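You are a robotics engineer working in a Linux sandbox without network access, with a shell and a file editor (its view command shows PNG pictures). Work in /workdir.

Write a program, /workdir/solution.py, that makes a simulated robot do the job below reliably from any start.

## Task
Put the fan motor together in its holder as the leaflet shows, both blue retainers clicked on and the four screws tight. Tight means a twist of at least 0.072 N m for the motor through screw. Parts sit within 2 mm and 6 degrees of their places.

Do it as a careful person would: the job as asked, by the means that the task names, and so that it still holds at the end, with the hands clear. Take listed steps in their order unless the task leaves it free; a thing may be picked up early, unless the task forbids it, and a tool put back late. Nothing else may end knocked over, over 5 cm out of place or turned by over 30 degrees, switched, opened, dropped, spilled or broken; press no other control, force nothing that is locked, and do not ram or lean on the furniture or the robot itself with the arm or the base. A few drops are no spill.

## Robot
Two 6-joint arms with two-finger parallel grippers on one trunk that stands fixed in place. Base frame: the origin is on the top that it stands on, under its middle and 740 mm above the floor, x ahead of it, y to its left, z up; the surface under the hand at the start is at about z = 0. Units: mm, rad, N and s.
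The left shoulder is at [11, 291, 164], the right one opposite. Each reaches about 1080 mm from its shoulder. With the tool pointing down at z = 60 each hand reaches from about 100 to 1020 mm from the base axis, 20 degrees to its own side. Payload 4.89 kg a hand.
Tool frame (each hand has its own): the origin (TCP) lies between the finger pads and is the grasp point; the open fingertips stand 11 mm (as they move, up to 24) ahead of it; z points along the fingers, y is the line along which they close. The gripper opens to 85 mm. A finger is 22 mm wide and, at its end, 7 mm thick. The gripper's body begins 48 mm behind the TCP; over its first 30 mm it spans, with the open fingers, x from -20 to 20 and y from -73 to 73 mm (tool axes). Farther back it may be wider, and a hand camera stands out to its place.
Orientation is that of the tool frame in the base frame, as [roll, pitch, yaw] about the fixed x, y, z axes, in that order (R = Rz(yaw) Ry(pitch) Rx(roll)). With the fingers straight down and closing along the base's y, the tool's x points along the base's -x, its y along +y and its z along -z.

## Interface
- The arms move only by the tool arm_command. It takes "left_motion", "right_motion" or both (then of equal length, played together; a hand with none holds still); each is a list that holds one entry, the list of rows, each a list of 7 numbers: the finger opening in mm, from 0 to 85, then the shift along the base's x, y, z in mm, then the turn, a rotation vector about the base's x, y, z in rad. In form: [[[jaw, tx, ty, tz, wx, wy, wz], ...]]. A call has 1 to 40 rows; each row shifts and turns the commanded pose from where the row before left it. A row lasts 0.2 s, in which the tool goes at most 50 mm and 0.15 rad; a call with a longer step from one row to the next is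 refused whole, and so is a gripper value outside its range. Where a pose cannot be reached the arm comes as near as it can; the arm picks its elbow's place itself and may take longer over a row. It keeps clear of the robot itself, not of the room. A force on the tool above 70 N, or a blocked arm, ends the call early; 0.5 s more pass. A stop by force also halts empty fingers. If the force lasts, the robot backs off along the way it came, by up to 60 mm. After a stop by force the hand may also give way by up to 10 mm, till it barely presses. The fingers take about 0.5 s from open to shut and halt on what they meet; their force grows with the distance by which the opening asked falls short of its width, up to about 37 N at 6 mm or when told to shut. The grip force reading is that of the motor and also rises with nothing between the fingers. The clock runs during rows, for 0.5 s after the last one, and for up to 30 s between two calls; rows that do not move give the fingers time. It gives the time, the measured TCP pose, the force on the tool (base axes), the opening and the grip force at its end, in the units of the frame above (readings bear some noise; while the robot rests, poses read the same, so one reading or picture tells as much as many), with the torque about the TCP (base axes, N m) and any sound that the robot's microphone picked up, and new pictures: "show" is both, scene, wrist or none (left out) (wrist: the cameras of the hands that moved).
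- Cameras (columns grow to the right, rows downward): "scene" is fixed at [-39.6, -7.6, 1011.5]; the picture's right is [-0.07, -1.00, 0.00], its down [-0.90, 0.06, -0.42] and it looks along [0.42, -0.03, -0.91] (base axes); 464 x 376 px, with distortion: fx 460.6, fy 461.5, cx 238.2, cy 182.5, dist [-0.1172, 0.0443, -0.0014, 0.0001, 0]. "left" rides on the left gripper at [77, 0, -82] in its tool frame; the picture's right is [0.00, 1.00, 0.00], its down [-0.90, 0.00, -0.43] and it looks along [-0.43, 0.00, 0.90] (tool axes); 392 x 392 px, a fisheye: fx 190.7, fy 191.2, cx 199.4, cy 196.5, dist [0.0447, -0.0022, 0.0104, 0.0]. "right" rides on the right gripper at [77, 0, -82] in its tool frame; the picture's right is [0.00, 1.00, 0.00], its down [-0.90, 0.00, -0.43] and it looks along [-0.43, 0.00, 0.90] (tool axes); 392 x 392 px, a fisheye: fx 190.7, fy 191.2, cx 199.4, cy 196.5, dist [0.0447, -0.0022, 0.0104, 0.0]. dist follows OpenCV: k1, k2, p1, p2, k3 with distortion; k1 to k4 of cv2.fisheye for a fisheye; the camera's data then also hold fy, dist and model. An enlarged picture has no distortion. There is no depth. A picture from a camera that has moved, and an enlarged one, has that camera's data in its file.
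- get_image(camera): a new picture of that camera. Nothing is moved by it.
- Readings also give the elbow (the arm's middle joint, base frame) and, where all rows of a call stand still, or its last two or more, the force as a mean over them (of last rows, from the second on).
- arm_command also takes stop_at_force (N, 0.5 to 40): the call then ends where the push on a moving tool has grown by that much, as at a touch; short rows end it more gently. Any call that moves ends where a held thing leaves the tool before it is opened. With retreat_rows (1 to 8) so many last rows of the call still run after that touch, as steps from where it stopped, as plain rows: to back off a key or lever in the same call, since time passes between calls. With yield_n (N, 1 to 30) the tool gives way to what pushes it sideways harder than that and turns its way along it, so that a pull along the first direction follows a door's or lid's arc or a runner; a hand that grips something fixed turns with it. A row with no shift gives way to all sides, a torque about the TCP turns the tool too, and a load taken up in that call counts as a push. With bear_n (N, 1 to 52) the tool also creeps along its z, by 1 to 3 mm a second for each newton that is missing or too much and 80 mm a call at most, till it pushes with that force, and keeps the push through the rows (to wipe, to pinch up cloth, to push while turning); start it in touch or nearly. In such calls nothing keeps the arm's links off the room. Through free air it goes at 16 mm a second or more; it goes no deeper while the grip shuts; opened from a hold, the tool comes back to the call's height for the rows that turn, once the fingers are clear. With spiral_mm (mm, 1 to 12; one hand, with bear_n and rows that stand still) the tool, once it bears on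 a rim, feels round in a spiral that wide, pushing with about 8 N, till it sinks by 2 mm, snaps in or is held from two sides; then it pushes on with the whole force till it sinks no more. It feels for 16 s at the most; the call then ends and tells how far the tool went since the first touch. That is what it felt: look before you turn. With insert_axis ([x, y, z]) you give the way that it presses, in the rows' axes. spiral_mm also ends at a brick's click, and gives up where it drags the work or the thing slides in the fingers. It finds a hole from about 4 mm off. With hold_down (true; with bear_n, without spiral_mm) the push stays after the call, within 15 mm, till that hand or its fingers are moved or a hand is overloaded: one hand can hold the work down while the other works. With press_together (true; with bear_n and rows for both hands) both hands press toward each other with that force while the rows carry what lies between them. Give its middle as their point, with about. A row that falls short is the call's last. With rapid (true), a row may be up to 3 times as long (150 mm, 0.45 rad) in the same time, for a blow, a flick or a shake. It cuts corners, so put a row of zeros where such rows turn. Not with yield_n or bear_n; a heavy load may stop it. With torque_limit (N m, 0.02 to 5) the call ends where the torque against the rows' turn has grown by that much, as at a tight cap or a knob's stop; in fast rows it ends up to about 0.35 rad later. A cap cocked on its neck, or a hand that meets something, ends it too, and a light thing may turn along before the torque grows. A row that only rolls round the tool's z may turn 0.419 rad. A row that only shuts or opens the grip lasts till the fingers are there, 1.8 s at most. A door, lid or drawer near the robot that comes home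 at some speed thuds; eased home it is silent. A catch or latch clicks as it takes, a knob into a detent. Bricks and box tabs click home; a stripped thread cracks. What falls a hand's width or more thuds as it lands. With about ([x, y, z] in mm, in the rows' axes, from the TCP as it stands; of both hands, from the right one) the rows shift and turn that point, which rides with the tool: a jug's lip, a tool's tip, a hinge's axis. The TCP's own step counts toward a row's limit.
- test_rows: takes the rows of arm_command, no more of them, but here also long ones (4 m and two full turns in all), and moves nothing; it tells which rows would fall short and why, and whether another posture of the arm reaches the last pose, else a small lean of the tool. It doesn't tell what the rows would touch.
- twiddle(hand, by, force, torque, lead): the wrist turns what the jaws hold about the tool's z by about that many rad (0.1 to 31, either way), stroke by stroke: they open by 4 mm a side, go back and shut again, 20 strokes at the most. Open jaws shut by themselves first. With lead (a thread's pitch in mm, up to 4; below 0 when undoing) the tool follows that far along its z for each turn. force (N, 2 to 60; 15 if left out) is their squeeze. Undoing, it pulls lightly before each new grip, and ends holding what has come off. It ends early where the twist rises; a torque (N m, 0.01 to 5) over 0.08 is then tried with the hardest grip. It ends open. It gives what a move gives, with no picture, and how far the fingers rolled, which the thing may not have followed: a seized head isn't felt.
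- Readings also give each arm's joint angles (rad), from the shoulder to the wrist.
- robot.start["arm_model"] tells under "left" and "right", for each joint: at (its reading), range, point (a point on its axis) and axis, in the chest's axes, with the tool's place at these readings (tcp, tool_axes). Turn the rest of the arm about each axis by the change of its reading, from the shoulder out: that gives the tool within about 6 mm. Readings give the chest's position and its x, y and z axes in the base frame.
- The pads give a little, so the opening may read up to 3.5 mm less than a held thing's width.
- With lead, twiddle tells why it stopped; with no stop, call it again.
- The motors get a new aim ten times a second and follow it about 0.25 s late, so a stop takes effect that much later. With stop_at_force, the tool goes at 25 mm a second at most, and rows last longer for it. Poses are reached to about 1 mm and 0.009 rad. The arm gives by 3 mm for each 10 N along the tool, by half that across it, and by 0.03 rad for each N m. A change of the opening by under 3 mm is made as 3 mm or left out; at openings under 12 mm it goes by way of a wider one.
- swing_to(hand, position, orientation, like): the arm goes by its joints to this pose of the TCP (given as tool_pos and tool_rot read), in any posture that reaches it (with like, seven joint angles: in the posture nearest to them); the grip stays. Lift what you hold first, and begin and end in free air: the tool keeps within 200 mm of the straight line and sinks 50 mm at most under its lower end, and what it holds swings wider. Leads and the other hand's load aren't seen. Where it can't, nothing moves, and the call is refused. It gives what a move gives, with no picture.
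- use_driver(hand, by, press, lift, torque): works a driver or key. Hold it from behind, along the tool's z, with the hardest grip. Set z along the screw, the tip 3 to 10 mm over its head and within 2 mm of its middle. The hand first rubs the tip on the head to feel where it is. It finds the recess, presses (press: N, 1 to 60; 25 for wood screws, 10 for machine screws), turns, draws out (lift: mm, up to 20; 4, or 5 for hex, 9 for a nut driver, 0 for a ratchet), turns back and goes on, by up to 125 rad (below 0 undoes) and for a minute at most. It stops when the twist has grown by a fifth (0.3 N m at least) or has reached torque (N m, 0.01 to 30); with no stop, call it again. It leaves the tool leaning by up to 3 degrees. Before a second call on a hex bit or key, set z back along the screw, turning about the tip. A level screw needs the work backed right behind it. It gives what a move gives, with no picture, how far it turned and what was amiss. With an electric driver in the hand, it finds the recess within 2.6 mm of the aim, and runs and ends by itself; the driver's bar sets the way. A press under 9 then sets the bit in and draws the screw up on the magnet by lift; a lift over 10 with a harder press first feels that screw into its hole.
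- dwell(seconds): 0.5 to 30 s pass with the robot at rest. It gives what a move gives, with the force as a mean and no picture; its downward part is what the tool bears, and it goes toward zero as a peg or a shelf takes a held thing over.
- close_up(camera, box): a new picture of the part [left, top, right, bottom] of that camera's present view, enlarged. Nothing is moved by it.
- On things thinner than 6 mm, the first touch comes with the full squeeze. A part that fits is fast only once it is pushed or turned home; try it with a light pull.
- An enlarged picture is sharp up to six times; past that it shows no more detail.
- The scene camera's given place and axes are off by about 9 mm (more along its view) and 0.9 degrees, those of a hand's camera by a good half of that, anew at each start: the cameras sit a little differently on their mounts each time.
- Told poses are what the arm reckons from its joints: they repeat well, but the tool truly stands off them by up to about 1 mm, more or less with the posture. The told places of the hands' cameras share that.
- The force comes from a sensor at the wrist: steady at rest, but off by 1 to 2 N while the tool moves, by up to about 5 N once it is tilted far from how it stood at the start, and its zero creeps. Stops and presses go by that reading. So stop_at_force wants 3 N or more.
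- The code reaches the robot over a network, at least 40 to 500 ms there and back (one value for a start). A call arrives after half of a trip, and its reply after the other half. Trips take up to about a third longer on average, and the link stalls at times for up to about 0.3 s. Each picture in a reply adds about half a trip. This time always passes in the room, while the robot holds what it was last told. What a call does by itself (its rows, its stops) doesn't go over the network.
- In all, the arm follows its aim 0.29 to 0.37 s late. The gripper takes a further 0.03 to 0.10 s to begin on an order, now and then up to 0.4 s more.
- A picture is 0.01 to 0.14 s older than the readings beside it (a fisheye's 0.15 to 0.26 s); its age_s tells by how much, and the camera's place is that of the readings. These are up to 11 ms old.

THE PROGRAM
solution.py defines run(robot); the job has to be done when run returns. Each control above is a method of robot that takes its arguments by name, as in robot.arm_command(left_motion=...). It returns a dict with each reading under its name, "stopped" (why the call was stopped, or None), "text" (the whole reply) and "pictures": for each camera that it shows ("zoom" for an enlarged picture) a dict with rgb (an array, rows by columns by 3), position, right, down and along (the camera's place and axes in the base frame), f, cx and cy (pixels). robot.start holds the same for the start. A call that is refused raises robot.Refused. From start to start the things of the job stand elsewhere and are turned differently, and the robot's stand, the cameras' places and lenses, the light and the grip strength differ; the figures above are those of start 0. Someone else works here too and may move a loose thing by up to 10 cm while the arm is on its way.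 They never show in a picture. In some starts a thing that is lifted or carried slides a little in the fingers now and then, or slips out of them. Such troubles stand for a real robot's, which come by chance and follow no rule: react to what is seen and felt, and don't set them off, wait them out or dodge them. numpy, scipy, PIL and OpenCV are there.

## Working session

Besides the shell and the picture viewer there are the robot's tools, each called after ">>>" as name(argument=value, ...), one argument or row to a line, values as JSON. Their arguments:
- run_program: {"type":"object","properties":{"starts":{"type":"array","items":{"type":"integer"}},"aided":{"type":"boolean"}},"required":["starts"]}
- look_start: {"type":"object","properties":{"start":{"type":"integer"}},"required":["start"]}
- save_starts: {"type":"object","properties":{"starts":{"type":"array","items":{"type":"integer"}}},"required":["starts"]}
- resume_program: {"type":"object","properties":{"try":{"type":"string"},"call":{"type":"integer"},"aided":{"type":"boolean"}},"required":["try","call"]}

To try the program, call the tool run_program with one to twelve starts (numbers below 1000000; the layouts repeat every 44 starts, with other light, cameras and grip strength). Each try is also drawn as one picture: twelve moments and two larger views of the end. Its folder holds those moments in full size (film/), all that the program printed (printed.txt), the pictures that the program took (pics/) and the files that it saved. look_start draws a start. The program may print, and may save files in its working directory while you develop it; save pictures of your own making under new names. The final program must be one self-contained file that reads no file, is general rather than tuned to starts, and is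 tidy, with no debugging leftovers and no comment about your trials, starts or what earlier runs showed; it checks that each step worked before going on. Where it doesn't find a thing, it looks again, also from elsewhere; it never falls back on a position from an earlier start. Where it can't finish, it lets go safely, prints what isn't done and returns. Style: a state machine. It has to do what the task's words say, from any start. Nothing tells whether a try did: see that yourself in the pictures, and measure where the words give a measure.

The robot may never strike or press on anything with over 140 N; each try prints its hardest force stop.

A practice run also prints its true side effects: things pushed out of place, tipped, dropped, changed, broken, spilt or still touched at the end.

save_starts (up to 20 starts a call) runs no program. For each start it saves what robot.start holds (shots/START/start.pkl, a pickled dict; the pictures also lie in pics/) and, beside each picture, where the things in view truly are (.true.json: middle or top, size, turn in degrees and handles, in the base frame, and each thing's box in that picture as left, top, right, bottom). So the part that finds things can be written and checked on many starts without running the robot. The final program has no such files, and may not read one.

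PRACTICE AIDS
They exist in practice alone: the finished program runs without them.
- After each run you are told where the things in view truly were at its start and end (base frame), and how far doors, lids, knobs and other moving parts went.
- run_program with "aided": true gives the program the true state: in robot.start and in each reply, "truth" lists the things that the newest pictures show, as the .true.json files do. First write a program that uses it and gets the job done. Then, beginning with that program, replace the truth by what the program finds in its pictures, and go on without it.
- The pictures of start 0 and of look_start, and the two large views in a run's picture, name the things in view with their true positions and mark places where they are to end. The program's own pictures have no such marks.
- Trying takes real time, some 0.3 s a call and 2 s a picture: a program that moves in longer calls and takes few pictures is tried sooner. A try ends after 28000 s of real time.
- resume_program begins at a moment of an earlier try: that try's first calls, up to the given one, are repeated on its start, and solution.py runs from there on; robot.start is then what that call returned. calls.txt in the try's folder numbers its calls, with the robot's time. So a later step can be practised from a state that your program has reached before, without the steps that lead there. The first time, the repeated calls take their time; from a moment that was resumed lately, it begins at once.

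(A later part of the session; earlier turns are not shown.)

```bash
cd /workdir; ls; ls src dev; cat src/a_geometry.py
```

```text
dev
pics
runs
shots
solution.py
src
start0
t.png
t2.png
tile.py
dev:
base0.py
cal0.pkl
cand0.pkl
cand1.pkl
cand2.pkl
cand3.pkl
cand4.pkl
cand5.pkl
cand6.pkl
cand7.pkl
cand8.pkl
cand9.pkl
core.py
devtools.py
e1.py
e10.py
e11.py
e12.py
e13.py
e14.py
e2.py
e3.py
e4.py
e4lib.py
e5.py
e6.py
e7.py
e8.py
e9.py
g1.py
g2.py
g3.py
g4.py
g5.py
lab.py
m1.py
m2.py
m3.py
m4.py
m5.py
m6.py
m7.py
off.py
prof.py
rawproj.py
s1.py
s2.py
s3.py
truth20.pkl
vis0.py

src:
a_geometry.py
b_vision.py
c_things.py
d_hands.py
import itertools
from dataclasses import dataclass

import cv2
import numpy as np
from numpy.lib.stride_tricks import sliding_window_view
from scipy.spatial.transform import Rotation

PI = np.pi
UP = np.array([0.0, 0.0, 1.0])


class Trouble(Exception):
    """A step did not go as planned; the state machine decides what follows."""


# ---------------------------------------------------------------- geometry
# A pose is a 4 x 4 matrix; lengths are in mm, angles in rad.

def norm(v):
    return float(np.linalg.norm(v))


def unit(v):
    return v / (np.linalg.norm(v, axis=-1, keepdims=True) + 1e-12)


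def wrap(angle, period=2 * PI):
    return (angle + period / 2) % period - period / 2


def at(xy, z):
    return np.array([xy[0], xy[1], z], float)


def turn(vector):
    return cv2.Rodrigues(np.array(vector, float))[0]


def posed(position, yaw=0.0, tilt=0.0):
    """The pose at position whose z is tilted towards the azimuth yaw."""
    pose = np.eye(4)
    pose[:3, :3], pose[:3, 3] = turn([0, 0, yaw]) @ turn([0, tilt, 0]), position
    return pose


def tool_pose(position, yaw, lean=0.0):
    """Fingers down, turned by yaw, then leant about their closing line (> 0: camera low)."""
    return posed(position, yaw, PI - lean)


def yaw_and_lean(tool):
    yaw = np.arctan2(-tool[0, 1], tool[1, 1])
    return yaw, np.arctan2(tool[0, 2] * np.cos(yaw) + tool[1, 2] * np.sin(yaw), -tool[2, 2])


def shifted(pose, shift):
    pose = pose.copy()
    pose[:3, 3] += shift
    return pose


def apply(pose, points):
    return np.asarray(points, float) @ pose[:3, :3].T + pose[:3, 3]


def inverse(pose):
    return np.linalg.inv(pose)


def nudged(pose, change, frame):
    """The pose shifted by change[:3] and turned by change[3:6], along and about frame's axes."""
    move = posed(change[:3])
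    move[:3, :3] = turn(change[3:6])
    return frame @ move @ inverse(frame) @ pose


def yaw_of(pose):
    return np.arctan2(pose[1, 0], pose[0, 0])


def tilt_of(pose):
    return np.arccos(np.clip(pose[2, 2], -1, 1))


def grid(*ranges):
    return np.array(list(itertools.product(*ranges)), float)


# An outline is an array of edge points, one row each: x, y, z and the edge's direction.

def circle(radius, z, centre=(0.0, 0.0), n=None):
    n = n or 4 * int(2.5 + radius / 2)
    a = 2 * PI * (np.arange(n) + 0.5) / n
    return np.stack([centre[0] + radius * np.cos(a), centre[1] + radius * np.sin(a),
                     np.full(n, z), -np.sin(a), np.cos(a), np.zeros(n)], 1)


def line(a, b, n=None):
    a, b = np.array(a, float), np.array(b, float)
    n = n or int(2 + norm(b - a) / 6)
    t = (np.arange(n)[:, None] + 0.5) / n
    return np.hstack([a + (b - a) * t, np.tile(unit(b - a), (n, 1))])


def rectangle(half_x, half_y, z, centre=(0.0, 0.0)):
    corners = [(centre[0] + i * half_x, centre[1] + k * half_y, z)
               for i, k in ((1, 1), (-1, 1), (-1, -1), (1, -1), (1, 1))]
    return np.vstack([line(a, b) for a, b in zip(corners, corners[1:])])


def placed(outline, pose):
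    return np.hstack([apply(pose, outline[:, :3]), outline[:, 3:] @ pose[:3, :3].T])


def fourfold(*pieces):
    return np.vstack([placed(np.vstack(pieces), posed(0.0, k * PI / 2)) for k in range(4)])


class Shape:
    """What a camera sees of a thing: fixed edges, and those of a solid of revolution about z,
    whose profile is a list of (radius, height) corners."""

    def __init__(self, *edges, profile=(), hidden=(), skin=None):
        self.profile = np.array(profile, float).reshape(-1, 2)
        rims = [circle(*corner) for corner in profile if corner[0] > 0 and corner not in hidden]
        self.edges = np.vstack([*edges, *rims])
        self.middle = self.edges[:, :3].mean(0)
        self.section = np.zeros((2300, 330), np.uint8)
        if profile:
            cv2.fillPoly(self.section, [np.int32(self.profile * 10 + 10.5)], 1)
            self.section = cv2.erode(self.section, np.ones((3, 3)))
        sides = zip(self.profile, np.roll(self.profile, 1, 0))
        self.skin = skin if skin is not None else np.vstack(
            [circle(*(a + b) / 2) for a, b in sides if norm(a - b) > 1 and a[0] + b[0] > 0])

    def showing(self, points, eye):
        steps = np.geomspace(0.4, 70, 24)[:, None]
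        sight = points[:, None, :3] + unit(eye - points[:, None, :3]) * steps
        row = np.clip(sight[..., 2] * 10 + 10.5, 0, 2299).astype(int)
        column = np.clip(np.hypot(sight[..., 0], sight[..., 1]) * 10 + 10.5, 0, 329).astype(int)
        return points[~self.section[row, column].any(1)]

    def outline(self, pose, eye):
        """The edges that show from eye with the thing at pose, in the thing's own frame."""
        eye = apply(inverse(pose), eye)
        pieces, distance = [self.edges], norm(eye[:2])
        for (r, low), (r2, high) in zip(self.profile, self.profile[1:]):
            if r == r2 and high > low + 2 and distance > r + 5:
                for a in np.arctan2(eye[1], eye[0]) + np.arccos(r / distance) * np.array([1, -1]):
                    ends = [(r * np.cos(a), r * np.sin(a), z) for z in (low, high)]
                    pieces.append(line(*ends, n=int(2 + (high - low) / 3)))
        return self.showing(np.vstack(pieces), eye)


def ring(inner, outer, height, inner_bevel, outer_bevel):
    i, o = inner_bevel, outer_bevel
    return Shape(profile=[(inner, i), (inner + i, 0), (outer - o, 0), (outer, o), (outer, height - o),
                          (outer - o, height), (inner + i, height), (inner, height - i)])


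def block(half_x, half_y, height, *details):
    skin = rectangle(0.7 * half_x, 0.7 * half_y, height)
    return Shape(rectangle(half_x, half_y, height), *details, skin=skin)
```

```bash
cd /workdir; cat src/b_vision.py
```

```text
# ---------------------------------------------------------------- pictures

def fingertip(opening):
    """How far the fingertips stand ahead of the TCP."""
    return np.sqrt(57.5 ** 2 - (opening / 2 - 5.5) ** 2) - 33.0


def camera_pose(data):
    u, _, vt = np.linalg.svd(np.array([data["right"], data["down"], data["along"]], float).T)
    pose = posed(data["position"])
    pose[:3, :3] = u @ vt
    return pose


class Picture:
    """An enlarged picture of a hand's camera, with the hand's pose and opening at the time."""

    def __init__(self, data, hand):
        self.rgb = np.asarray(data["rgb"], np.float32)
        self.smooth = cv2.GaussianBlur(self.rgb, (0, 0), 0.7)
        self.f, self.centre = data["f"], np.array([data["cx"], data["cy"]])
        self.told, self.hand = camera_pose(data), hand
        self.told_tool, self.opening = hand.told, hand.opening
        self.correct()

    def correct(self):
        """Takes over the hand's present calibration."""
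        self.tool = shifted(self.told_tool, self.hand.shift)
        self.camera = shifted(self.told, self.hand.shift - self.hand.bias) @ self.hand.mount
        self.eye = self.camera[:3, 3]

    def project(self, points):
        v = (np.asarray(points, float) - self.eye) @ self.camera[:3, :3]
        return self.centre + self.f * v[..., :2] / np.maximum(v[..., 2:], 1.0)

    def pixel_size(self, point):
        return norm(point - self.eye) / self.f

    def inside(self, pixels):
        return ((pixels > 1) & (pixels < np.array(self.rgb.shape[1::-1]) - 2)).all(-1)

    def shows(self, points):
        """Which points are in the picture and not behind the hand's own fingers."""
        tool = inverse(self.tool)
        p, eye = apply(tool, points)[:, None], apply(tool, self.eye)
        share = (p[..., :1] - np.array([[-11], [0], [11]])) / (p[..., :1] - eye[0] + 1e-6)
        sight = p + (eye - p) * np.clip(share, 0, 1)
        back = fingertip(self.opening) - sight[..., 2]
        aside = np.abs(sight[..., 1]) - self.opening / 2
        finger = (back > -1) & (aside > -0.3) & (aside < np.where(back > 17, 33, 9))
        behind = ((finger | (back > 68)) & (np.abs(sight[..., 0]) < 11.1)).any(1)
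        return self.inside(self.project(points)) & ~behind

    def outline(self, shape, pose):
        outline = shape.outline(pose, self.eye)
        return outline[self.shows(apply(pose, outline[:, :3]))]

    def sample(self, pixels):
        q = np.asarray(pixels, np.float32)
        return cv2.remap(self.smooth, q[..., 0], q[..., 1], cv2.INTER_LINEAR,
                         borderMode=cv2.BORDER_REPLICATE)

    def edges(self, outline, reach):
        """For each outline point the edge found across it: its pixel, normal and weight."""
        uv = self.project(outline[:, :3])
        along = unit(self.project(outline[:, :3] + 0.1 * outline[:, 3:]) - uv)
        normal = along[:, ::-1] * [-1, 1]
        steps = np.arange(-reach - 1, reach + 1.01, 0.5)
        across = uv[:, None] + normal[:, None] * steps[None, :, None]
        profile = sum(self.sample(across + along[:, None] * side) for side in (-1.5, 0, 1.5)) / 3
        slope = np.linalg.norm(profile[:, 2:] - profile[:, :-2], axis=2)
        peak = (slope[:, 1:-1] >= slope[:, 2:]) & (slope[:, 1:-1] > slope[:, :-2])
        score = slope[:, 1:-1] * peak * np.exp(-0.5 * (steps[2:-2] / (0.7 * reach)) ** 2)
        i, k = np.arange(len(uv)), score.argmax(1) + 1
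        a, b, c = slope[i, k - 1], slope[i, k], slope[i, k + 1]
        shift = steps[k + 1] + 0.5 * np.clip(0.5 * (a - c) / np.minimum(a - 2 * b + c, -1e-6), -1, 1)
        contrast = b / (profile[i, k + 1].mean(1) + 20)
        weight = (score.max(1) > 0) * (contrast > 0.04) * np.minimum(contrast / 0.15, 1)
        return uv + normal * shift[:, None], normal, weight

    def edge_field(self, pixels, spacing):
        """The edges at a grid of pixels that lie spacing apart: complex numbers whose angle is
        twice that of the edge's normal, and whose length is near 1 on a clear edge."""
        blurred = cv2.GaussianBlur(self.rgb, (0, 0), max(0.4 * spacing, 0.5))
        image = cv2.remap(blurred, *np.float32(pixels).transpose(2, 0, 1), cv2.INTER_LINEAR)
        first, second = (cv2.Sobel(np.log(image + 25), cv2.CV_32F, *order, scale=1 / 8)
                         for order in ((0, 1), (1, 0)))
        gradient = first + 1j * second
        valid = cv2.erode(np.uint8(self.inside(pixels)), np.ones((3, 3)))
        return valid * (gradient ** 2).sum(2) / ((np.abs(gradient) ** 2).sum(2) + 0.003)

    def tint(self, shape, pose):
        """The thing's colour against the table round it: redness, yellowness and brightness."""
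        skin = apply(pose, shape.showing(shape.skin, apply(inverse(pose), self.eye))[:, :3])
        radius = np.linalg.norm(shape.edges[:, :2], axis=1).max()
        table = np.vstack([circle(radius + gap, 0, pose[:2, 3])[:, :3] for gap in (6, 14, 30)])
        colours = [np.log(self.sample(self.project(p[self.shows(p)])[None])[0] + 12)
                   if self.shows(p).any() else np.zeros((1, 3)) for p in (skin, table)]
        own, ground = (c @ np.array([[1, -1, 0], [0, 1, -1], [0, 1, 0]]).T for c in colours)
        ground = ground[ground[:, :2].sum(1) <= np.median(ground[:, :2].sum(1))]
        return np.median(own, 0) - np.median(ground, 0)


def adjust(pictures, shape, pose_of, spread, reaches, near=0.8):
    """Finds the parameters (0 give or take spread) that lay the shape on the pictures' edges.

    Returns them, and the share of the outline that then lies near an edge (pixels)."""
    spread = np.array(spread, float)
    free, x, share = np.flatnonzero(spread), np.zeros(len(spread)), 0.0
    for reach in reaches:
        pose = pose_of(x)
        outlines = [(picture, picture.outline(shape, pose)) for picture in pictures]
        seen = [(picture, outline[:, :3], *picture.edges(placed(outline, pose), reach))
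                for picture, outline in outlines if len(outline) > 8]
        if not seen:
            return x, 0.0

        def misses(x):
            pose = pose_of(x)
            return np.concatenate([((picture.project(apply(pose, points)) - pixel) * normal).sum(1)
                                   for picture, points, pixel, normal, _ in seen])

        found, miss = np.concatenate([s[4] for s in seen]), misses(x)
        slopes = 100 * np.stack([misses(x + trial / 100) - miss for trial in np.diag(spread)[free]], 1)
        step = np.zeros(len(free))
        for _ in range(6):
            weight = 0.3 * found / (1 + ((miss + slopes @ step) / max(0.4, reach / 5)) ** 2)
            step = -np.linalg.solve((slopes.T * weight) @ slopes + np.eye(len(free)),
                                    (slopes.T * weight) @ miss + x[free] / spread[free])
        x[free] += step * spread[free]
        share = float(np.mean(np.sqrt(found) * (np.abs(misses(x)) < near)))
    return x, share


def fit(pictures, shape, pose, spread, reach=1.5, frame=None):
    """The shape's pose, from a guess that is within reach (mm), and the share of its edges found.

    spread: how far the guess may be off along and about the axes of frame."""
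    frame = posed(apply(pose, shape.middle)) if frame is None else frame
    size = pictures[0].pixel_size(apply(pose, shape.middle))
    reaches = [*np.geomspace(max(reach / size, 2), 2, 5), max(1.5, 0.25 / size)]
    x, share = adjust(pictures, shape, lambda x: nudged(pose, x, frame), spread, reaches,
                      max(0.8, 0.2 / size))
    return nudged(pose, x, frame), share


def search(picture, shape, poses, half, scale, count=1):
    """Slides each of the poses level by up to half; gives the best (score, pose) of count places."""
    n, eye, centre = int(half / scale), picture.eye, apply(poses[0], shape.middle)
    traces = []
    for pose in poses:
        outline = placed(shape.outline(pose, eye), pose)
        p, q = (eye + (v - eye) * (centre[2] - eye[2]) / (v[:, 2:] - eye[2])
                for v in (outline[:, :3], outline[:, :3] + 0.1 * outline[:, 3:]))
        weights = np.complex64(-(unit((q - p)[:, :2]) @ [1, -1j]) ** 2 / len(p))
        traces.append((np.rint((p - centre)[:, :2] / scale).astype(int), weights))
    margin = max(np.abs(cells).max() for cells, _ in traces)
    steps = np.arange(-margin - n, margin + n + 1) * scale
    level = centre + np.stack(np.meshgrid(steps, steps, [0.0], indexing="ij"), -1)[:, :, 0]
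    field = picture.edge_field(picture.project(level), scale / picture.pixel_size(centre))
    windows = sliding_window_view(np.complex64(field), (2 * n + 1, 2 * n + 1))
    scores = np.array([np.tensordot(weights, windows[tuple((cells + margin).T)], 1).real
                       for cells, weights in traces])
    best = scores.max(0)
    peaks = np.argwhere(best == cv2.dilate(best, np.ones((9, 9))))
    return [(float(best[i, k]), shifted(poses[scores[:, i, k].argmax()], at([i - n, k - n], 0) * scale))
            for i, k in peaks[np.argsort(-best[tuple(peaks.T)])[:count]]]


def rate(picture, shape, pose, moves, scale):
    """How well the outline lies on the picture's edges after each of many small moves of the pose."""
    spacing = max(scale / picture.pixel_size(apply(pose, shape.middle)), 1)
    columns, rows = (np.arange(0, size, spacing) for size in picture.rgb.shape[1::-1])
    field = picture.edge_field(np.stack(np.meshgrid(columns, rows), -1), spacing)
    outline = placed(picture.outline(shape, pose), pose)
    p, q = (picture.project(v @ moves[:, :3, :3].transpose(0, 2, 1) + moves[:, None, :3, 3])
            for v in (outline[:, :3], outline[:, :3] + 0.1 * outline[:, 3:]))
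    cells = np.clip(np.rint(p / spacing), 0, [len(columns) - 1, len(rows) - 1]).astype(int)
    match = -(unit(q - p) @ [-1j, 1]) ** 2 * field[cells[..., 1], cells[..., 0]]
    return match.real.sum(1) / max(len(outline), 20)
```

```bash
cd /workdir; cat src/c_things.py
```

```text
# ---------------------------------------------------------------- the things of the job
# A thing's frame has its origin in the middle of its foot and z along its axis.

@dataclass
class Grip:
    """How a part is taken: its width, the heights on its axis at which the fingers may end, the
    angles between them and the axis, the opening asked, and the room left while they come down."""
    width: float
    heights: tuple
    angles: tuple = (0.0,)
    squeeze: float = 0.0
    spare: float = 9.0


@dataclass(eq=False)
class Kind:
    """A sort of thing. boxes: (half x, half y, bottom, top) of what it fills; period: its symmetry
    about z (0: round); tint: bounds on its redness, yellowness and brightness against the table;
    rests: the (tilt, height of its origin) in which it may lie, the usual ones first; head: what
    shows of it when it stands in a hole. A thing without a grip stays where it is."""
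    name: str
    shape: Shape
    boxes: list
    period: float = 0.0
    tint: tuple = ((-9, -9, -9), (9, 9, 9))
    grip: Grip = None
    rests: tuple = ((0.0, 0.0),)
    usual: int = 1
    head: Shape = None

    @property
    def height(self):
        return max(box[3] for box in self.boxes)

    @property
    def radius(self):
        return max(max(box[:2]) for box in self.boxes)

    @property
    def span(self):
        """How far it reaches from its middle."""
        return np.hypot(self.radius, self.radius if self.period else self.height / 2)


@dataclass(eq=False)
class Thing:
    kind: Kind
    pose: np.ndarray
    score: float = 1.0

    @property
    def middle(self):
        return apply(self.pose, [0, 0, self.kind.height / 2])

    def distance(self, points):
        """How far the points are from the thing (below 0 inside)."""
        p, nearest = apply(inverse(self.pose), points), np.inf
        for half_x, half_y, bottom, top in self.kind.boxes:
            level = (np.abs(p[..., :2]) - (half_x, half_y) if self.kind.period
                     else np.linalg.norm(p[..., :2], axis=-1, keepdims=True) - half_x)
            out = np.concatenate([level, np.maximum(bottom - p[..., 2:], p[..., 2:] - top)], -1)
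            nearest = np.minimum(nearest, np.linalg.norm(np.maximum(out, 0), axis=-1)
                                 + np.minimum(out.max(-1), 0))
        return nearest


def ring_kind(name, shape, tint, grip):
    radius, height = shape.profile.max(0)
    rests = [(tilt, radius * np.sin(tilt)) for tilt in np.radians([0, 90, 20, 40, 60])]
    return Kind(name, shape, [(radius, radius, 0, height)], 0.0, tint, grip, rests)


def shield(top, *edges):
    """An end shield: the edges of a quarter of it, and its bearing cup, whose rim is at top."""
    cup = [(4.75, top - 15), (15, top - 15), (15, top - 0.45), (14.55, top), (13.2, top),
           (12.5, top - 0.8), (12.5, top - 5), (5.7, top - 5), (4.75, top - 5.9)]
    slot = rectangle(4, 11, top - 10.9, (23, 0))
    return Shape(fourfold(slot, *edges), profile=cup, hidden=[cup[k] for k in (0, 1, 3, 5, 6)])


HOLES = 24.5 * np.array([[1, 1], [-1, -1], [-1, 1], [1, -1]])
SCREW_PLACES = np.array([[0, y, 4] for y in (45, 15, -15, -45)], float)
WOOD = ((0.15, 0.25, -1.2), (1.1, 1.3, 9))
GREY = ((-0.2, -0.2, -9), (0.3, 0.3, 9))
SLANTS = tuple(np.radians([45, 60, 30]))

HOLDER = Kind("holder", block(55, 55, 30, circle(5.85, 30, n=32), fourfold(circle(3.6, 30.2, (49, 49)))),
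              [(55, 55, 0, 31), (44, 44, 0, 35)], PI / 2, WOOD)
SCREW_BLOCK = Kind("screw block", block(15, 62, 32), [(15, 62, 0, 32)], PI, WOOD)
ROTOR_STAND = Kind("rotor stand", block(28, 28, 40, circle(4.3, 40)), [(28, 28, 0, 40)], PI / 2, WOOD)
DRIVER_STAND = Kind("driver stand", block(35, 53, 69.5, circle(5.4, 69.5)), [(35, 53, 0, 70)], PI, WOOD)
BATTEN = Kind("batten", block(45, 5.5, 9), [(45, 5.5, 0, 9)], PI, WOOD)
SHEET = [(-5, -210, 110), (-5, -210, 4), (-5, 210, 4), (-5, 210, 110)]
LEAFLET = Kind("leaflet", Shape(*map(line, SHEET, SHEET[1:]), skin=line((-5, -200, 8), (-5, 200, 8))),
               [(5, 212, 0, 324)], 2 * PI, rests=[(np.radians(35), 0.0)])
PEDESTAL = Kind("robot's foot", None, [(80, 80, 0, 100)])

REAR_SHIELD = Kind(
    "rear end shield",
    shield(15, line([34, -16, 4.1], [34, 16, 4.1]), circle(5.9, 29.7, HOLES[0]), circle(2.35, 29.3, HOLES[0])),
    [(34, 34, 0, 34)], PI / 2, GREY, Grip(29, (6.5,)))
FRONT_SHIELD = Kind(
    "front end shield", shield(35, line([34, -28, 24.1], [34, 28, 24.1]), circle(2.75, 24.1, HOLES[0])),
    [(34, 34, 0, 24.5), (15, 15, 0, 35)], PI / 2, GREY, Grip(29, (26.5,)))
WINDING = [(19.5, 31), (28, 31), (28, 37), (25.5, 41), (22, 41), (19.5, 37)]
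STATOR = Kind(
    "stator", Shape(fourfold(line([31, -26, 30.6], [31, 26, 30.6]), circle(2.8, 30.6, HOLES[0])),
                    profile=WINDING, hidden=WINDING, skin=circle(24, 41.5)),
    [(31, 31, 0, 31), (28, 28, 0, 42)], PI / 2, ((0.4, 0.2, -9), (9, 9, 9)), Grip(62, (17, 21), spare=12))
SHAFT = [(0, 0), (2.7, 0), (4, 1.4), (4, 51.6), (15.8, 51.6), (17, 53.1), (17, 71.7), (15.8, 73.2),
         (4, 73.2), (4, 154.6), (2.7, 156), (0, 156)]
ROTOR = Kind(
    "rotor", Shape(profile=SHAFT, hidden=[SHAFT[k] for k in (1, 3, 8, 10)]),
    [(4, 4, 0, 156), (17, 17, 51.5, 73.5)], 0.0, GREY, Grip(8, (108, 122, 136, 96), SLANTS, spare=16),
    [(PI / 2, 17), (np.radians(98.5), 27.2), (np.radians(77), 4),
     *((tilt, 4 * np.sin(tilt)) for tilt in np.radians([7, 20, 35, 50, 65]))], usual=2,
    head=Shape(profile=[(0, 135), (4, 135), *SHAFT[-3:]], hidden=[(4, 135)]))
SCREW_HEAD = [(4.5, 47.7), (4.5, 50.4), (3.3, 52), (0, 52)]
SCREW = Kind(
    "screw", Shape(profile=[(0, 0), (1.5, 0), (2.1, 0.6), (2.1, 47.7), *SCREW_HEAD]),
    [(2.1, 2.1, 0, 52), (4.5, 4.5, 47.7, 52)], 0.0, GREY, Grip(8.8, (44,), (0.0, *SLANTS)),
    [(np.radians(87.2), 2.1)], head=Shape(profile=[(0, 47.7), *SCREW_HEAD]))
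PATCH = [(-21.1, y, z) for y, z in ((13.2, 124.8), (13.2, 189.5), (-13.2, 189.5), (-13.2, 124.8))]
LABEL = np.vstack([line(a, b, 16) for a, b in zip(PATCH, PATCH[1:] + PATCH[:1])])
CROSS = fourfold(line([1.1, 1.1, 220], [5, 1.1, 220], 5), line([1.1, -1.1, 220], [5, -1.1, 220], 5))
BODY = [(3.1, 86), (12, 92), (21, 118), (20.9, 220), (0, 220)]
DRIVER = Kind(
    "driver", Shape(LABEL, profile=[(0, 0), (0.5, 0), (2.5, 5), (2.5, 19), (3.1, 19), *BODY],
                    hidden=[(2.5, 19), (3.1, 19), *BODY]),
    [(3.2, 3.2, 0, 86), (22, 22, 86, 220)], 2 * PI, grip=Grip(42, (178,), spare=18),
    head=Shape(LABEL, CROSS, skin=CROSS))
CAP = [(13, 0), (15, 0), (15, 9.05), (14.55, 9.5), (10.5, 9.5), (10.5, 10.6), (10.1, 11), (8.9, 11),
       (8.5, 10.4), (8.5, 9.5), (5.5, 9.5), (4.75, 8.7), (4.75, 8), (5.3, 7.5), (13, 7.5)]
RETAINER = ring_kind("retainer", Shape(profile=CAP, hidden=[CAP[k] for k in (3, 4, 6, 7, 9, 10)]),
                     ((-9, -9, -9), (0.06, -0.03, 9)), Grip(29.7, (3,)))
BUSH = ring_kind("bush", ring(4.25, 7, 12, 0.9, 0.45), ((0.15, 0.3, -1.5), (0.9, 9, 0.3)), Grip(14, (6.3,)))
FELT = ring_kind("felt ring", ring(7.4, 12, 10, 0.8, 0.45), ((0.05, 0.25, -0.5), (0.4, 9, 9)),
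                 Grip(24, (6.2,), squeeze=23))
WASHER = ring_kind("washer", ring(4.3, 8, 4, 0.8, 0.4), ((0.35, -0.2, -9), (9, 0.3, 9)),
                   Grip(16, (0.5,), squeeze=13, spare=7))
SLEEVE = ring_kind("sleeve", ring(4.3, 7, 10, 0.8, 0.4), ((-0.2, -0.2, -9), (0.25, 0.22, -0.15)),
                   Grip(13.8, (5,)))

FIXTURES = [DRIVER_STAND, SCREW_BLOCK, ROTOR_STAND, BATTEN]
LOOSE = [STATOR, FRONT_SHIELD, REAR_SHIELD, ROTOR, RETAINER, FELT, WASHER, BUSH, SLEEVE, SCREW]


def resting_poses(kind, rests, scale):
    """The ways the kind may lie, each with its middle over the origin."""
    poses = []
    for tilt, z in rests:
        sweep = kind.span * (1 if kind.period else np.sin(tilt)) if kind.grip else 0
        period = kind.period if tilt == 0 else 2 * PI
        for yaw in np.arange(0, period, min(3.2 * scale / sweep, 0.5)) if sweep else [0.0]:
            pose = posed([0, 0, z], yaw, tilt)
            poses.append(shifted(pose, -at(Thing(kind, pose).middle, 0)))
    return poses


def looseness(kind, pose):
    """How far a thing that lies about like pose may be off it: along x, y, z, then about them."""
    if not kind.grip:
        return 3, 3, 0, 0, 0, 0.005
    if tilt_of(pose) < 0.01:
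        return 3, 3, 0, 0, 0, 0.1 * bool(kind.period)
    return 3, 3, 0.3, 0.02, 0.02, 0.1


def spot(picture, kind, centre, half, rests, count=1):
    """The likeliest things of the kind whose middle is within half of centre."""
    scale = max(min(kind.span / 24, 1.8), min(picture.pixel_size(at(centre, 0)), 0.8))
    poses = [shifted(pose, at(centre, 0)) for pose in resting_poses(kind, rests, scale)]
    things = []
    for score, pose in search(picture, kind.shape, poses, half + scale, scale, count):
        if score > 0.25:
            pose, share = fit([picture], kind.shape, pose, looseness(kind, pose), 2 * scale)
            tint = picture.tint(kind.shape, pose)
            if ((tint > kind.tint[0]) & (tint < kind.tint[1])).all():
                things.append(Thing(kind, pose, (score + share) / 2))
    return things
```

```bash
cd /workdir; cat src/d_hands.py; cat dev/lab.py; cat dev/s1.py
```

```text
# ---------------------------------------------------------------- hands

def gripper_balls(opening):
    """Balls (x, y, z, radius) in the tool's frame that fill the gripper and its camera."""
    tip, half = fingertip(opening), opening / 2
    pads = grid(np.linspace(-10, 10, 6), [half + 1, half + 6.5], tip - np.array([1, 5, 11, 17]), [1])
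    links = grid([-5, 5], half + np.array([7, 17, 25]), tip - np.array([26, 36, 46]), [8])
    body = grid([0], [20, max(half + 15, 45)], [-45, -65], [24])
    rest = [[0, 0, -95, 48], [0, 0, -140, 48], [0, 0, -190, 48], [50, 0, -92, 26], [77, 0, -82, 28]]
    side = np.vstack([pads, links, body])
    return np.vstack([side, side * [1, -1, 1, 1], rest])


def filling_balls(kind):
    points = np.vstack([grid(np.linspace(-x, x, 3 + int(x / 7)), np.linspace(-y, y, 3 + int(y / 7)),
                             np.linspace(low, top, 2 + int((top - low) / 20)))
                        for x, y, low, top in kind.boxes])
    return np.hstack([points, np.zeros((len(points), 1))])


def carried(balls, pose):
    return np.hstack([apply(pose, balls[:, :3]), balls[:, 3:]])


class Hand:
    """One arm with its gripper and camera. Poses are in the frame that both hands share."""

    def __init__(self, robot, side):
        self.robot, self.side, self.reply = robot, side, robot.start
        self.outward = 1 if side == "left" else -1
        self.base = np.add(robot.start["chest position"], robot.start["arm_model"][side]["point"][0])
        self.mount, self.bias, self.shift = np.eye(4), np.zeros(3), np.zeros(3)
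        self.lens = robot.start["pictures"][side]
        self.lens_pose = inverse(self.told) @ camera_pose(self.lens)
        self.jaw = 85.0
        self.load = None    # the thing in the fingers, with its pose in the tool's frame

    @property
    def told(self):
        pose = posed(self.reply[f"{self.side}_tool_pos"])
        pose[:3, :3] = Rotation.from_euler("xyz", self.reply[f"{self.side}_tool_rot"]).as_matrix()
        return pose

    @property
    def pose(self):
        return shifted(self.told, self.shift)

    @property
    def opening(self):
        return float(self.reply[f"{self.side}_gripper_width"])

    @property
    def foot(self):
        """Where the foot of the held thing is."""
        return (self.pose @ self.load.pose)[:3, 3]

    def posture(self, tool):
        """The arm's heading, its wrist's roll and balls that fill its links; None out of reach."""
        wrist = tool[:3, 3] - 242 * tool[:3, 2]
        out = (wrist - self.base)[:2]
        if norm(out) < 190:
            return None
        heading = np.arctan2(out[1], out[0]) + self.outward * np.arcsin(134 / norm(out))
        ahead, left = turn([0, 0, heading]).T[:2]
        inward = -self.outward * left
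        knuckle = wrist - 100 * unit(np.cross(tool[:3, 2], left))
        x, z = (knuckle - self.base) @ ahead, knuckle[2] - self.base[2]
        length = np.hypot(x, z)
        roll = np.arctan2(-left @ tool[:3, 0], left @ tool[:3, 1])
        if not 130 < length < 800 or abs(roll) > 2.98:
            return None
        rise = np.arctan2(z, x) + np.arccos((425 ** 2 + length ** 2 - 392 ** 2) / (2 * 425 * length))
        elbow = self.base + 425 * (np.cos(rise) * ahead + np.sin(rise) * UP)
        centres = np.vstack([np.linspace(self.base, elbow, 5) + 138 * inward,
                             np.linspace(elbow + 7 * inward, knuckle - 127 * inward, 5), knuckle, wrist])
        return heading, roll, np.hstack([centres, np.full((len(centres), 1), 60)])

    def angles(self, tool):
        """The tool's yaw, counted the way that keeps the wrist within its range, and its lean."""
        yaw, lean = yaw_and_lean(tool)
        out = (tool[:3, 3] - self.base)[:2]
        heading, roll, _ = self.posture(tool) or (np.arctan2(out[1], out[0]), 0.0, None)
        return np.array([heading + roll + wrap(yaw - heading - roll), lean])

    def between(self, start, goal, step, swing=0.13):
        """Tool poses after start, up to goal, at most step (mm) and swing (rad) apart."""
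        a, b = (np.concatenate([pose[:3, 3], self.angles(pose)]) for pose in (start, goal))
        n = int(max(1, np.ceil(norm((b - a)[:3]) / step), np.ceil(np.abs(b - a)[3:].sum() / swing)))
        return [tool_pose(v[:3], *v[3:]) for v in np.linspace(a, b, n + 1)[1:]]

    def rows(self, corners, step, swing=0.13):
        corners = [self.pose, *corners]
        poses = corners[:1] + [pose for a, b in zip(corners, corners[1:])
                               for pose in self.between(a, b, step, swing)]
        return [[float(v) for v in (self.jaw, *(b - a)[:3, 3],
                                    *Rotation.from_matrix(b[:3, :3] @ a[:3, :3].T).as_rotvec())]
                for a, b in zip(poses, poses[1:])]

    def still(self, count):
        return [[float(self.jaw)] + [0.0] * 6 for _ in range(count)]

    def play(self, rows, **options):
        """Returns whether a touch ended the rows; any other stop is trouble."""
        for first in range(0, len(rows), 40):
            self.reply = self.robot.arm_command(**{f"{self.side}_motion": [rows[first:first + 40]]}, **options)
            stopped = self.reply["stopped"]
            if stopped and "as much as was asked" not in stopped:
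                raise Trouble(f"the {self.side} hand was stopped: {stopped}")
            if stopped:
                return True
        return False

    def move(self, *corners, step=35.0):
        self.play(self.rows(corners, step) + self.still(1))
        if norm((self.pose - corners[-1])[:3, 3]) > 8:
            raise Trouble(f"the {self.side} hand fell short of its aim")

    def rise(self, height, step=15.0):
        self.move(shifted(self.pose, height * UP), step=step)

    def feel(self, shift, force, step=1.5):
        """Moves by shift, or till it touches with force; returns whether it touched."""
        n = int(np.ceil(norm(shift) / step)) or 1
        row = [float(v) for v in (self.jaw, *(shift / n), 0, 0, 0)]
        return self.play([row] * n, stop_at_force=force)

    def settle(self, target, point=(0, 0, 0)):
        """Brings point (in the tool's frame) to target with small corrections."""
        for _ in range(5):
            miss = target - apply(self.pose, point)
            if norm(miss[:2]) < 0.35 and abs(miss[2]) < 0.6:
                return
            n = int(np.ceil(norm(miss) / 12))
            self.play([[float(v) for v in (self.jaw, *(miss / n), 0, 0, 0)]] * n + self.still(1))

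    def grip(self, opening):
        self.jaw = float(min(opening, 85))
        self.play(self.still(2))

    def look(self, point, radius):
        """An enlarged picture of what lies within radius of point."""
        lens, v = self.lens, apply(inverse(self.pose @ self.lens_pose @ self.mount), point)
        off_axis = max(norm(v[:2]), 1e-6)
        angle = np.arctan2(off_axis, v[2])
        angle *= 1 + sum(k * angle ** (2 * i + 2) for i, k in enumerate(lens["dist"]))
        middle = np.array([lens["cx"], lens["cy"]]) + lens["f"] * angle * v[:2] / off_axis
        size = np.array(np.shape(lens["rgb"])[1::-1])
        half = np.clip(lens["f"] * np.arctan(radius / norm(v)), size[0] / 12, size[0] / 2.6)
        middle = np.clip(middle, half, size - half)
        box = [int(round(k)) for k in (*(middle - half), *(middle + half))]
        return Picture(self.robot.close_up(camera=self.side, box=box)["pictures"]["zoom"], self)

    def calibrate(self, pictures, holder):
        """Fits the camera's mount to pictures of the holder taken all round; returns its pose."""
        self.bias = at(np.mean([(p.told - p.told_tool)[:2, 3] - p.told_tool[:2, :3] @ self.lens_pose[:3, 3]
                                + self.lens_pose[:3, 3] @ np.eye(3)[:, :2] * 0 for p in pictures], 0), 0)
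        mount, frame = self.mount, posed(holder[:3, 3])

        def pose_of(x):
            self.mount = mount @ nudged(np.eye(4), x[:6], np.eye(4))
            for picture in pictures:
                picture.correct()
            return nudged(holder, [x[6], x[7], 0, 0, 0, x[8]], frame)

        spread = [6, 6, 8, 0.01, 0.01, 0.01, 10, 10, 0.01]
        x, share = adjust(pictures, HOLDER.shape, pose_of, spread, [24, 16, 10, 6, 4, 2.5, 2, 2])
        if share < 0.5:
            raise Trouble(f"the {self.side} camera does not agree with the holder")
        return pose_of(x)
import glob,pickle,sys,time,os
for f in sorted(glob.glob('/workdir/src/[a-z]_*.py')):
    exec(compile(open(f).read(),f,'exec'))
np.set_printoptions(precision=2,suppress=True,linewidth=200)
class FakeHand:
    def __init__(s,pose,opening,mount,bias): s.pose,s.opening,s.mount,s.bias=pose,opening,mount,bias
def old_mount(m):
    M=np.eye(4);M[:3,:3]=turn(np.array(m[3:6])/1000).T;M[:3,3]=m[:3];return M
M0={'l':[-3.67,1.84,-3.73,-2.94,-5.32,-3.99],'r':[-1.81,-3.05,9.96,-3.1,-7.51,-7.4]}
def load(d,name,mount=None):
    q=pickle.load(open(f'/workdir/runs/{d}/{name}.pkl','rb'))
    if 'hand' in q: return Picture(q['pic'],FakeHand(*q['hand']))
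    pic=q.get('pic',q);T=np.eye(4)
    if q.get('p') is not None: T[:3,:3]=q['R'];T[:3,3]=q['p']
    else: T[2,3]=2000
    m=M0[mount] if isinstance(mount,str) else q['mount'] if mount is None else mount
    return Picture(pic,FakeHand(T,q.get('w') if q.get('w') is not None else 85,old_mount(m),np.zeros(3)))
def draw(v,shape=None,pose=None,k=2,im=None,col=(0,255,0)):
    if im is None: im=cv2.resize(v.rgb,None,fx=k,fy=k,interpolation=cv2.INTER_CUBIC)
    if shape is not None:
        P=apply(pose,shape.outline(pose,v.eye)[:,:3]);ok=v.shows(P)
        for u,o in zip(v.project(P),ok):
            if abs(u).max()<1e4: cv2.circle(im,(int(round((u[0]+.5)*k-.5)),int(round((u[1]+.5)*k-.5))),1,col if o else (255,0,255),-1)
    return im
def sheet(ims,cols,out='/workdir/t.png'):
    h=max(i.shape[0] for i in ims);w=max(i.shape[1] for i in ims);rows=(len(ims)+cols-1)//cols
    o=np.zeros((h*rows,w*cols,3),np.uint8)
    for k,i in enumerate(ims): o[k//cols*h:k//cols*h+i.shape[0],k%cols*w:k%cols*w+i.shape[1]]=i
    cv2.imwrite(out,o[...,::-1])
def show(pose): 
    a=pose[:3,2];return '%s yaw %.1f tilt %.1f az %.0f'%(pose[:3,3],np.degrees(yaw_of(pose)),np.degrees(tilt_of(pose)),np.degrees(np.arctan2(a[1],a[0])))
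def tune(views,shape_of,g,gs,spread=(3,3,0,0,0,.05),reaches=(10,6,4,3,2,2),name=''):
    """views: list of (pictures,pose); fits shared dims g"""
    g=np.array(g,float);n=len(g);x=np.zeros(n+6*len(views));S=np.concatenate([np.broadcast_to(gs,n)]+[np.array(spread,float)]*len(views))+1e-6
    for reach in reaches:
        seen=[]
        sh=shape_of(*(g+x[:n]))
        for i,(ps,pose) in enumerate(views):
            P=nudged(pose,x[n+6*i:n+6*i+6])
            for p in ps:
                full=sh.edges;eye=apply(inverse(P),p.eye)
                vis={tuple(r) for r in sh.showing(full,eye)}
                m=np.array([tuple(r) in vis for r in full])&p.shows(apply(P,full[:,:3]))
                if m.any(): seen.append((i,p,m,*p.edges(placed(full[m],P),reach)))
        def res(u):
            y=u*S;E=shape_of(*(g+y[:n])).edges;o=[]
            if len(E)!=len(full): return np.full(sum(m.sum() for _,_,m,*_ in seen)+len(u),10.)
            for i,p,m,pix,nor,w in seen:
                r=((p.project(apply(nudged(views[i][1],y[n+6*i:n+6*i+6]),E[m,:3]))-pix)*nor).sum(1)*w;soft=max(.4,reach/6)
                o.append(soft*np.sign(r)*np.sqrt(np.log1p((r/soft)**2)))
            return np.concatenate(o+[u])
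        x=least_squares(res,x/S,diff_step=None,max_nfev=10).x*S
    g=g+x[:n];poses=[nudged(v[1],x[n+6*i:n+6*i+6]) for i,v in enumerate(views)]
    print(name,g,*[show(p) for p in poses],sep=' | ')
    return g,poses
_c,_l=circle,line
def fixed_counts():
    global circle,line
    circle=lambda r,z,centre=(0.,0.),n=None:_c(r,z,centre,n or 36)
    line=lambda a,b,n=None:_l(a,b,n or 14)
exec(open('/workdir/dev/lab.py').read())
import json
NAME={'rear end shield':REAR_SHIELD,'wound stator':STATOR,'front end shield':FRONT_SHIELD,'motor rotor':ROTOR,'black spacer sleeve':SLEEVE,'oil felt ring':FELT,'bronze bush':BUSH,'red thrust washer':WASHER,'blue bearing retainer':RETAINER}
out={}
for s in map(int,sys.argv[1:]):
    d='020_start%d'%s;T=pickle.load(open(f'../runs/{d}/truth.pkl','rb'));t0=time.time();C=[]
    for x in (150,325,500):
        for y in (-380,-190,0,190,380):
            p=load(d,f'v_{x}_{y}',np.zeros(6))
            for k in [HOLDER]+FIXTURES+LOOSE:
                cells,half=([(0,0)],95) if k.fixed or k.span<25 and 0 else (grid([-46,46],[-48,48]),48)
                for c in cells:
                    C+=spot(p,k,np.array([x,y])+c,half,k.rests[:k.usual],2 if k.span<25 else 1)
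    print('start',s,'time %.1f'%(time.time()-t0))
    for k in [HOLDER]+FIXTURES+LOOSE:
        tr=[np.array(t['centre']) for t in T if NAME.get(t['name']) is k]
        for c in C:
            if c.kind is k: c.true=any(norm(c.middle[:2]-t[:2])<13 for t in tr)
    out[s]=[(c.kind.name,c.pose,c.middle,c.true,*c.debug[:4]) for c in C],[(NAME[t['name']].name,t['centre'],t['tilt']) for t in T if t['name'] in NAME]
    pickle.dump(out[s],open('cand%d.pkl'%s,'wb'))
```

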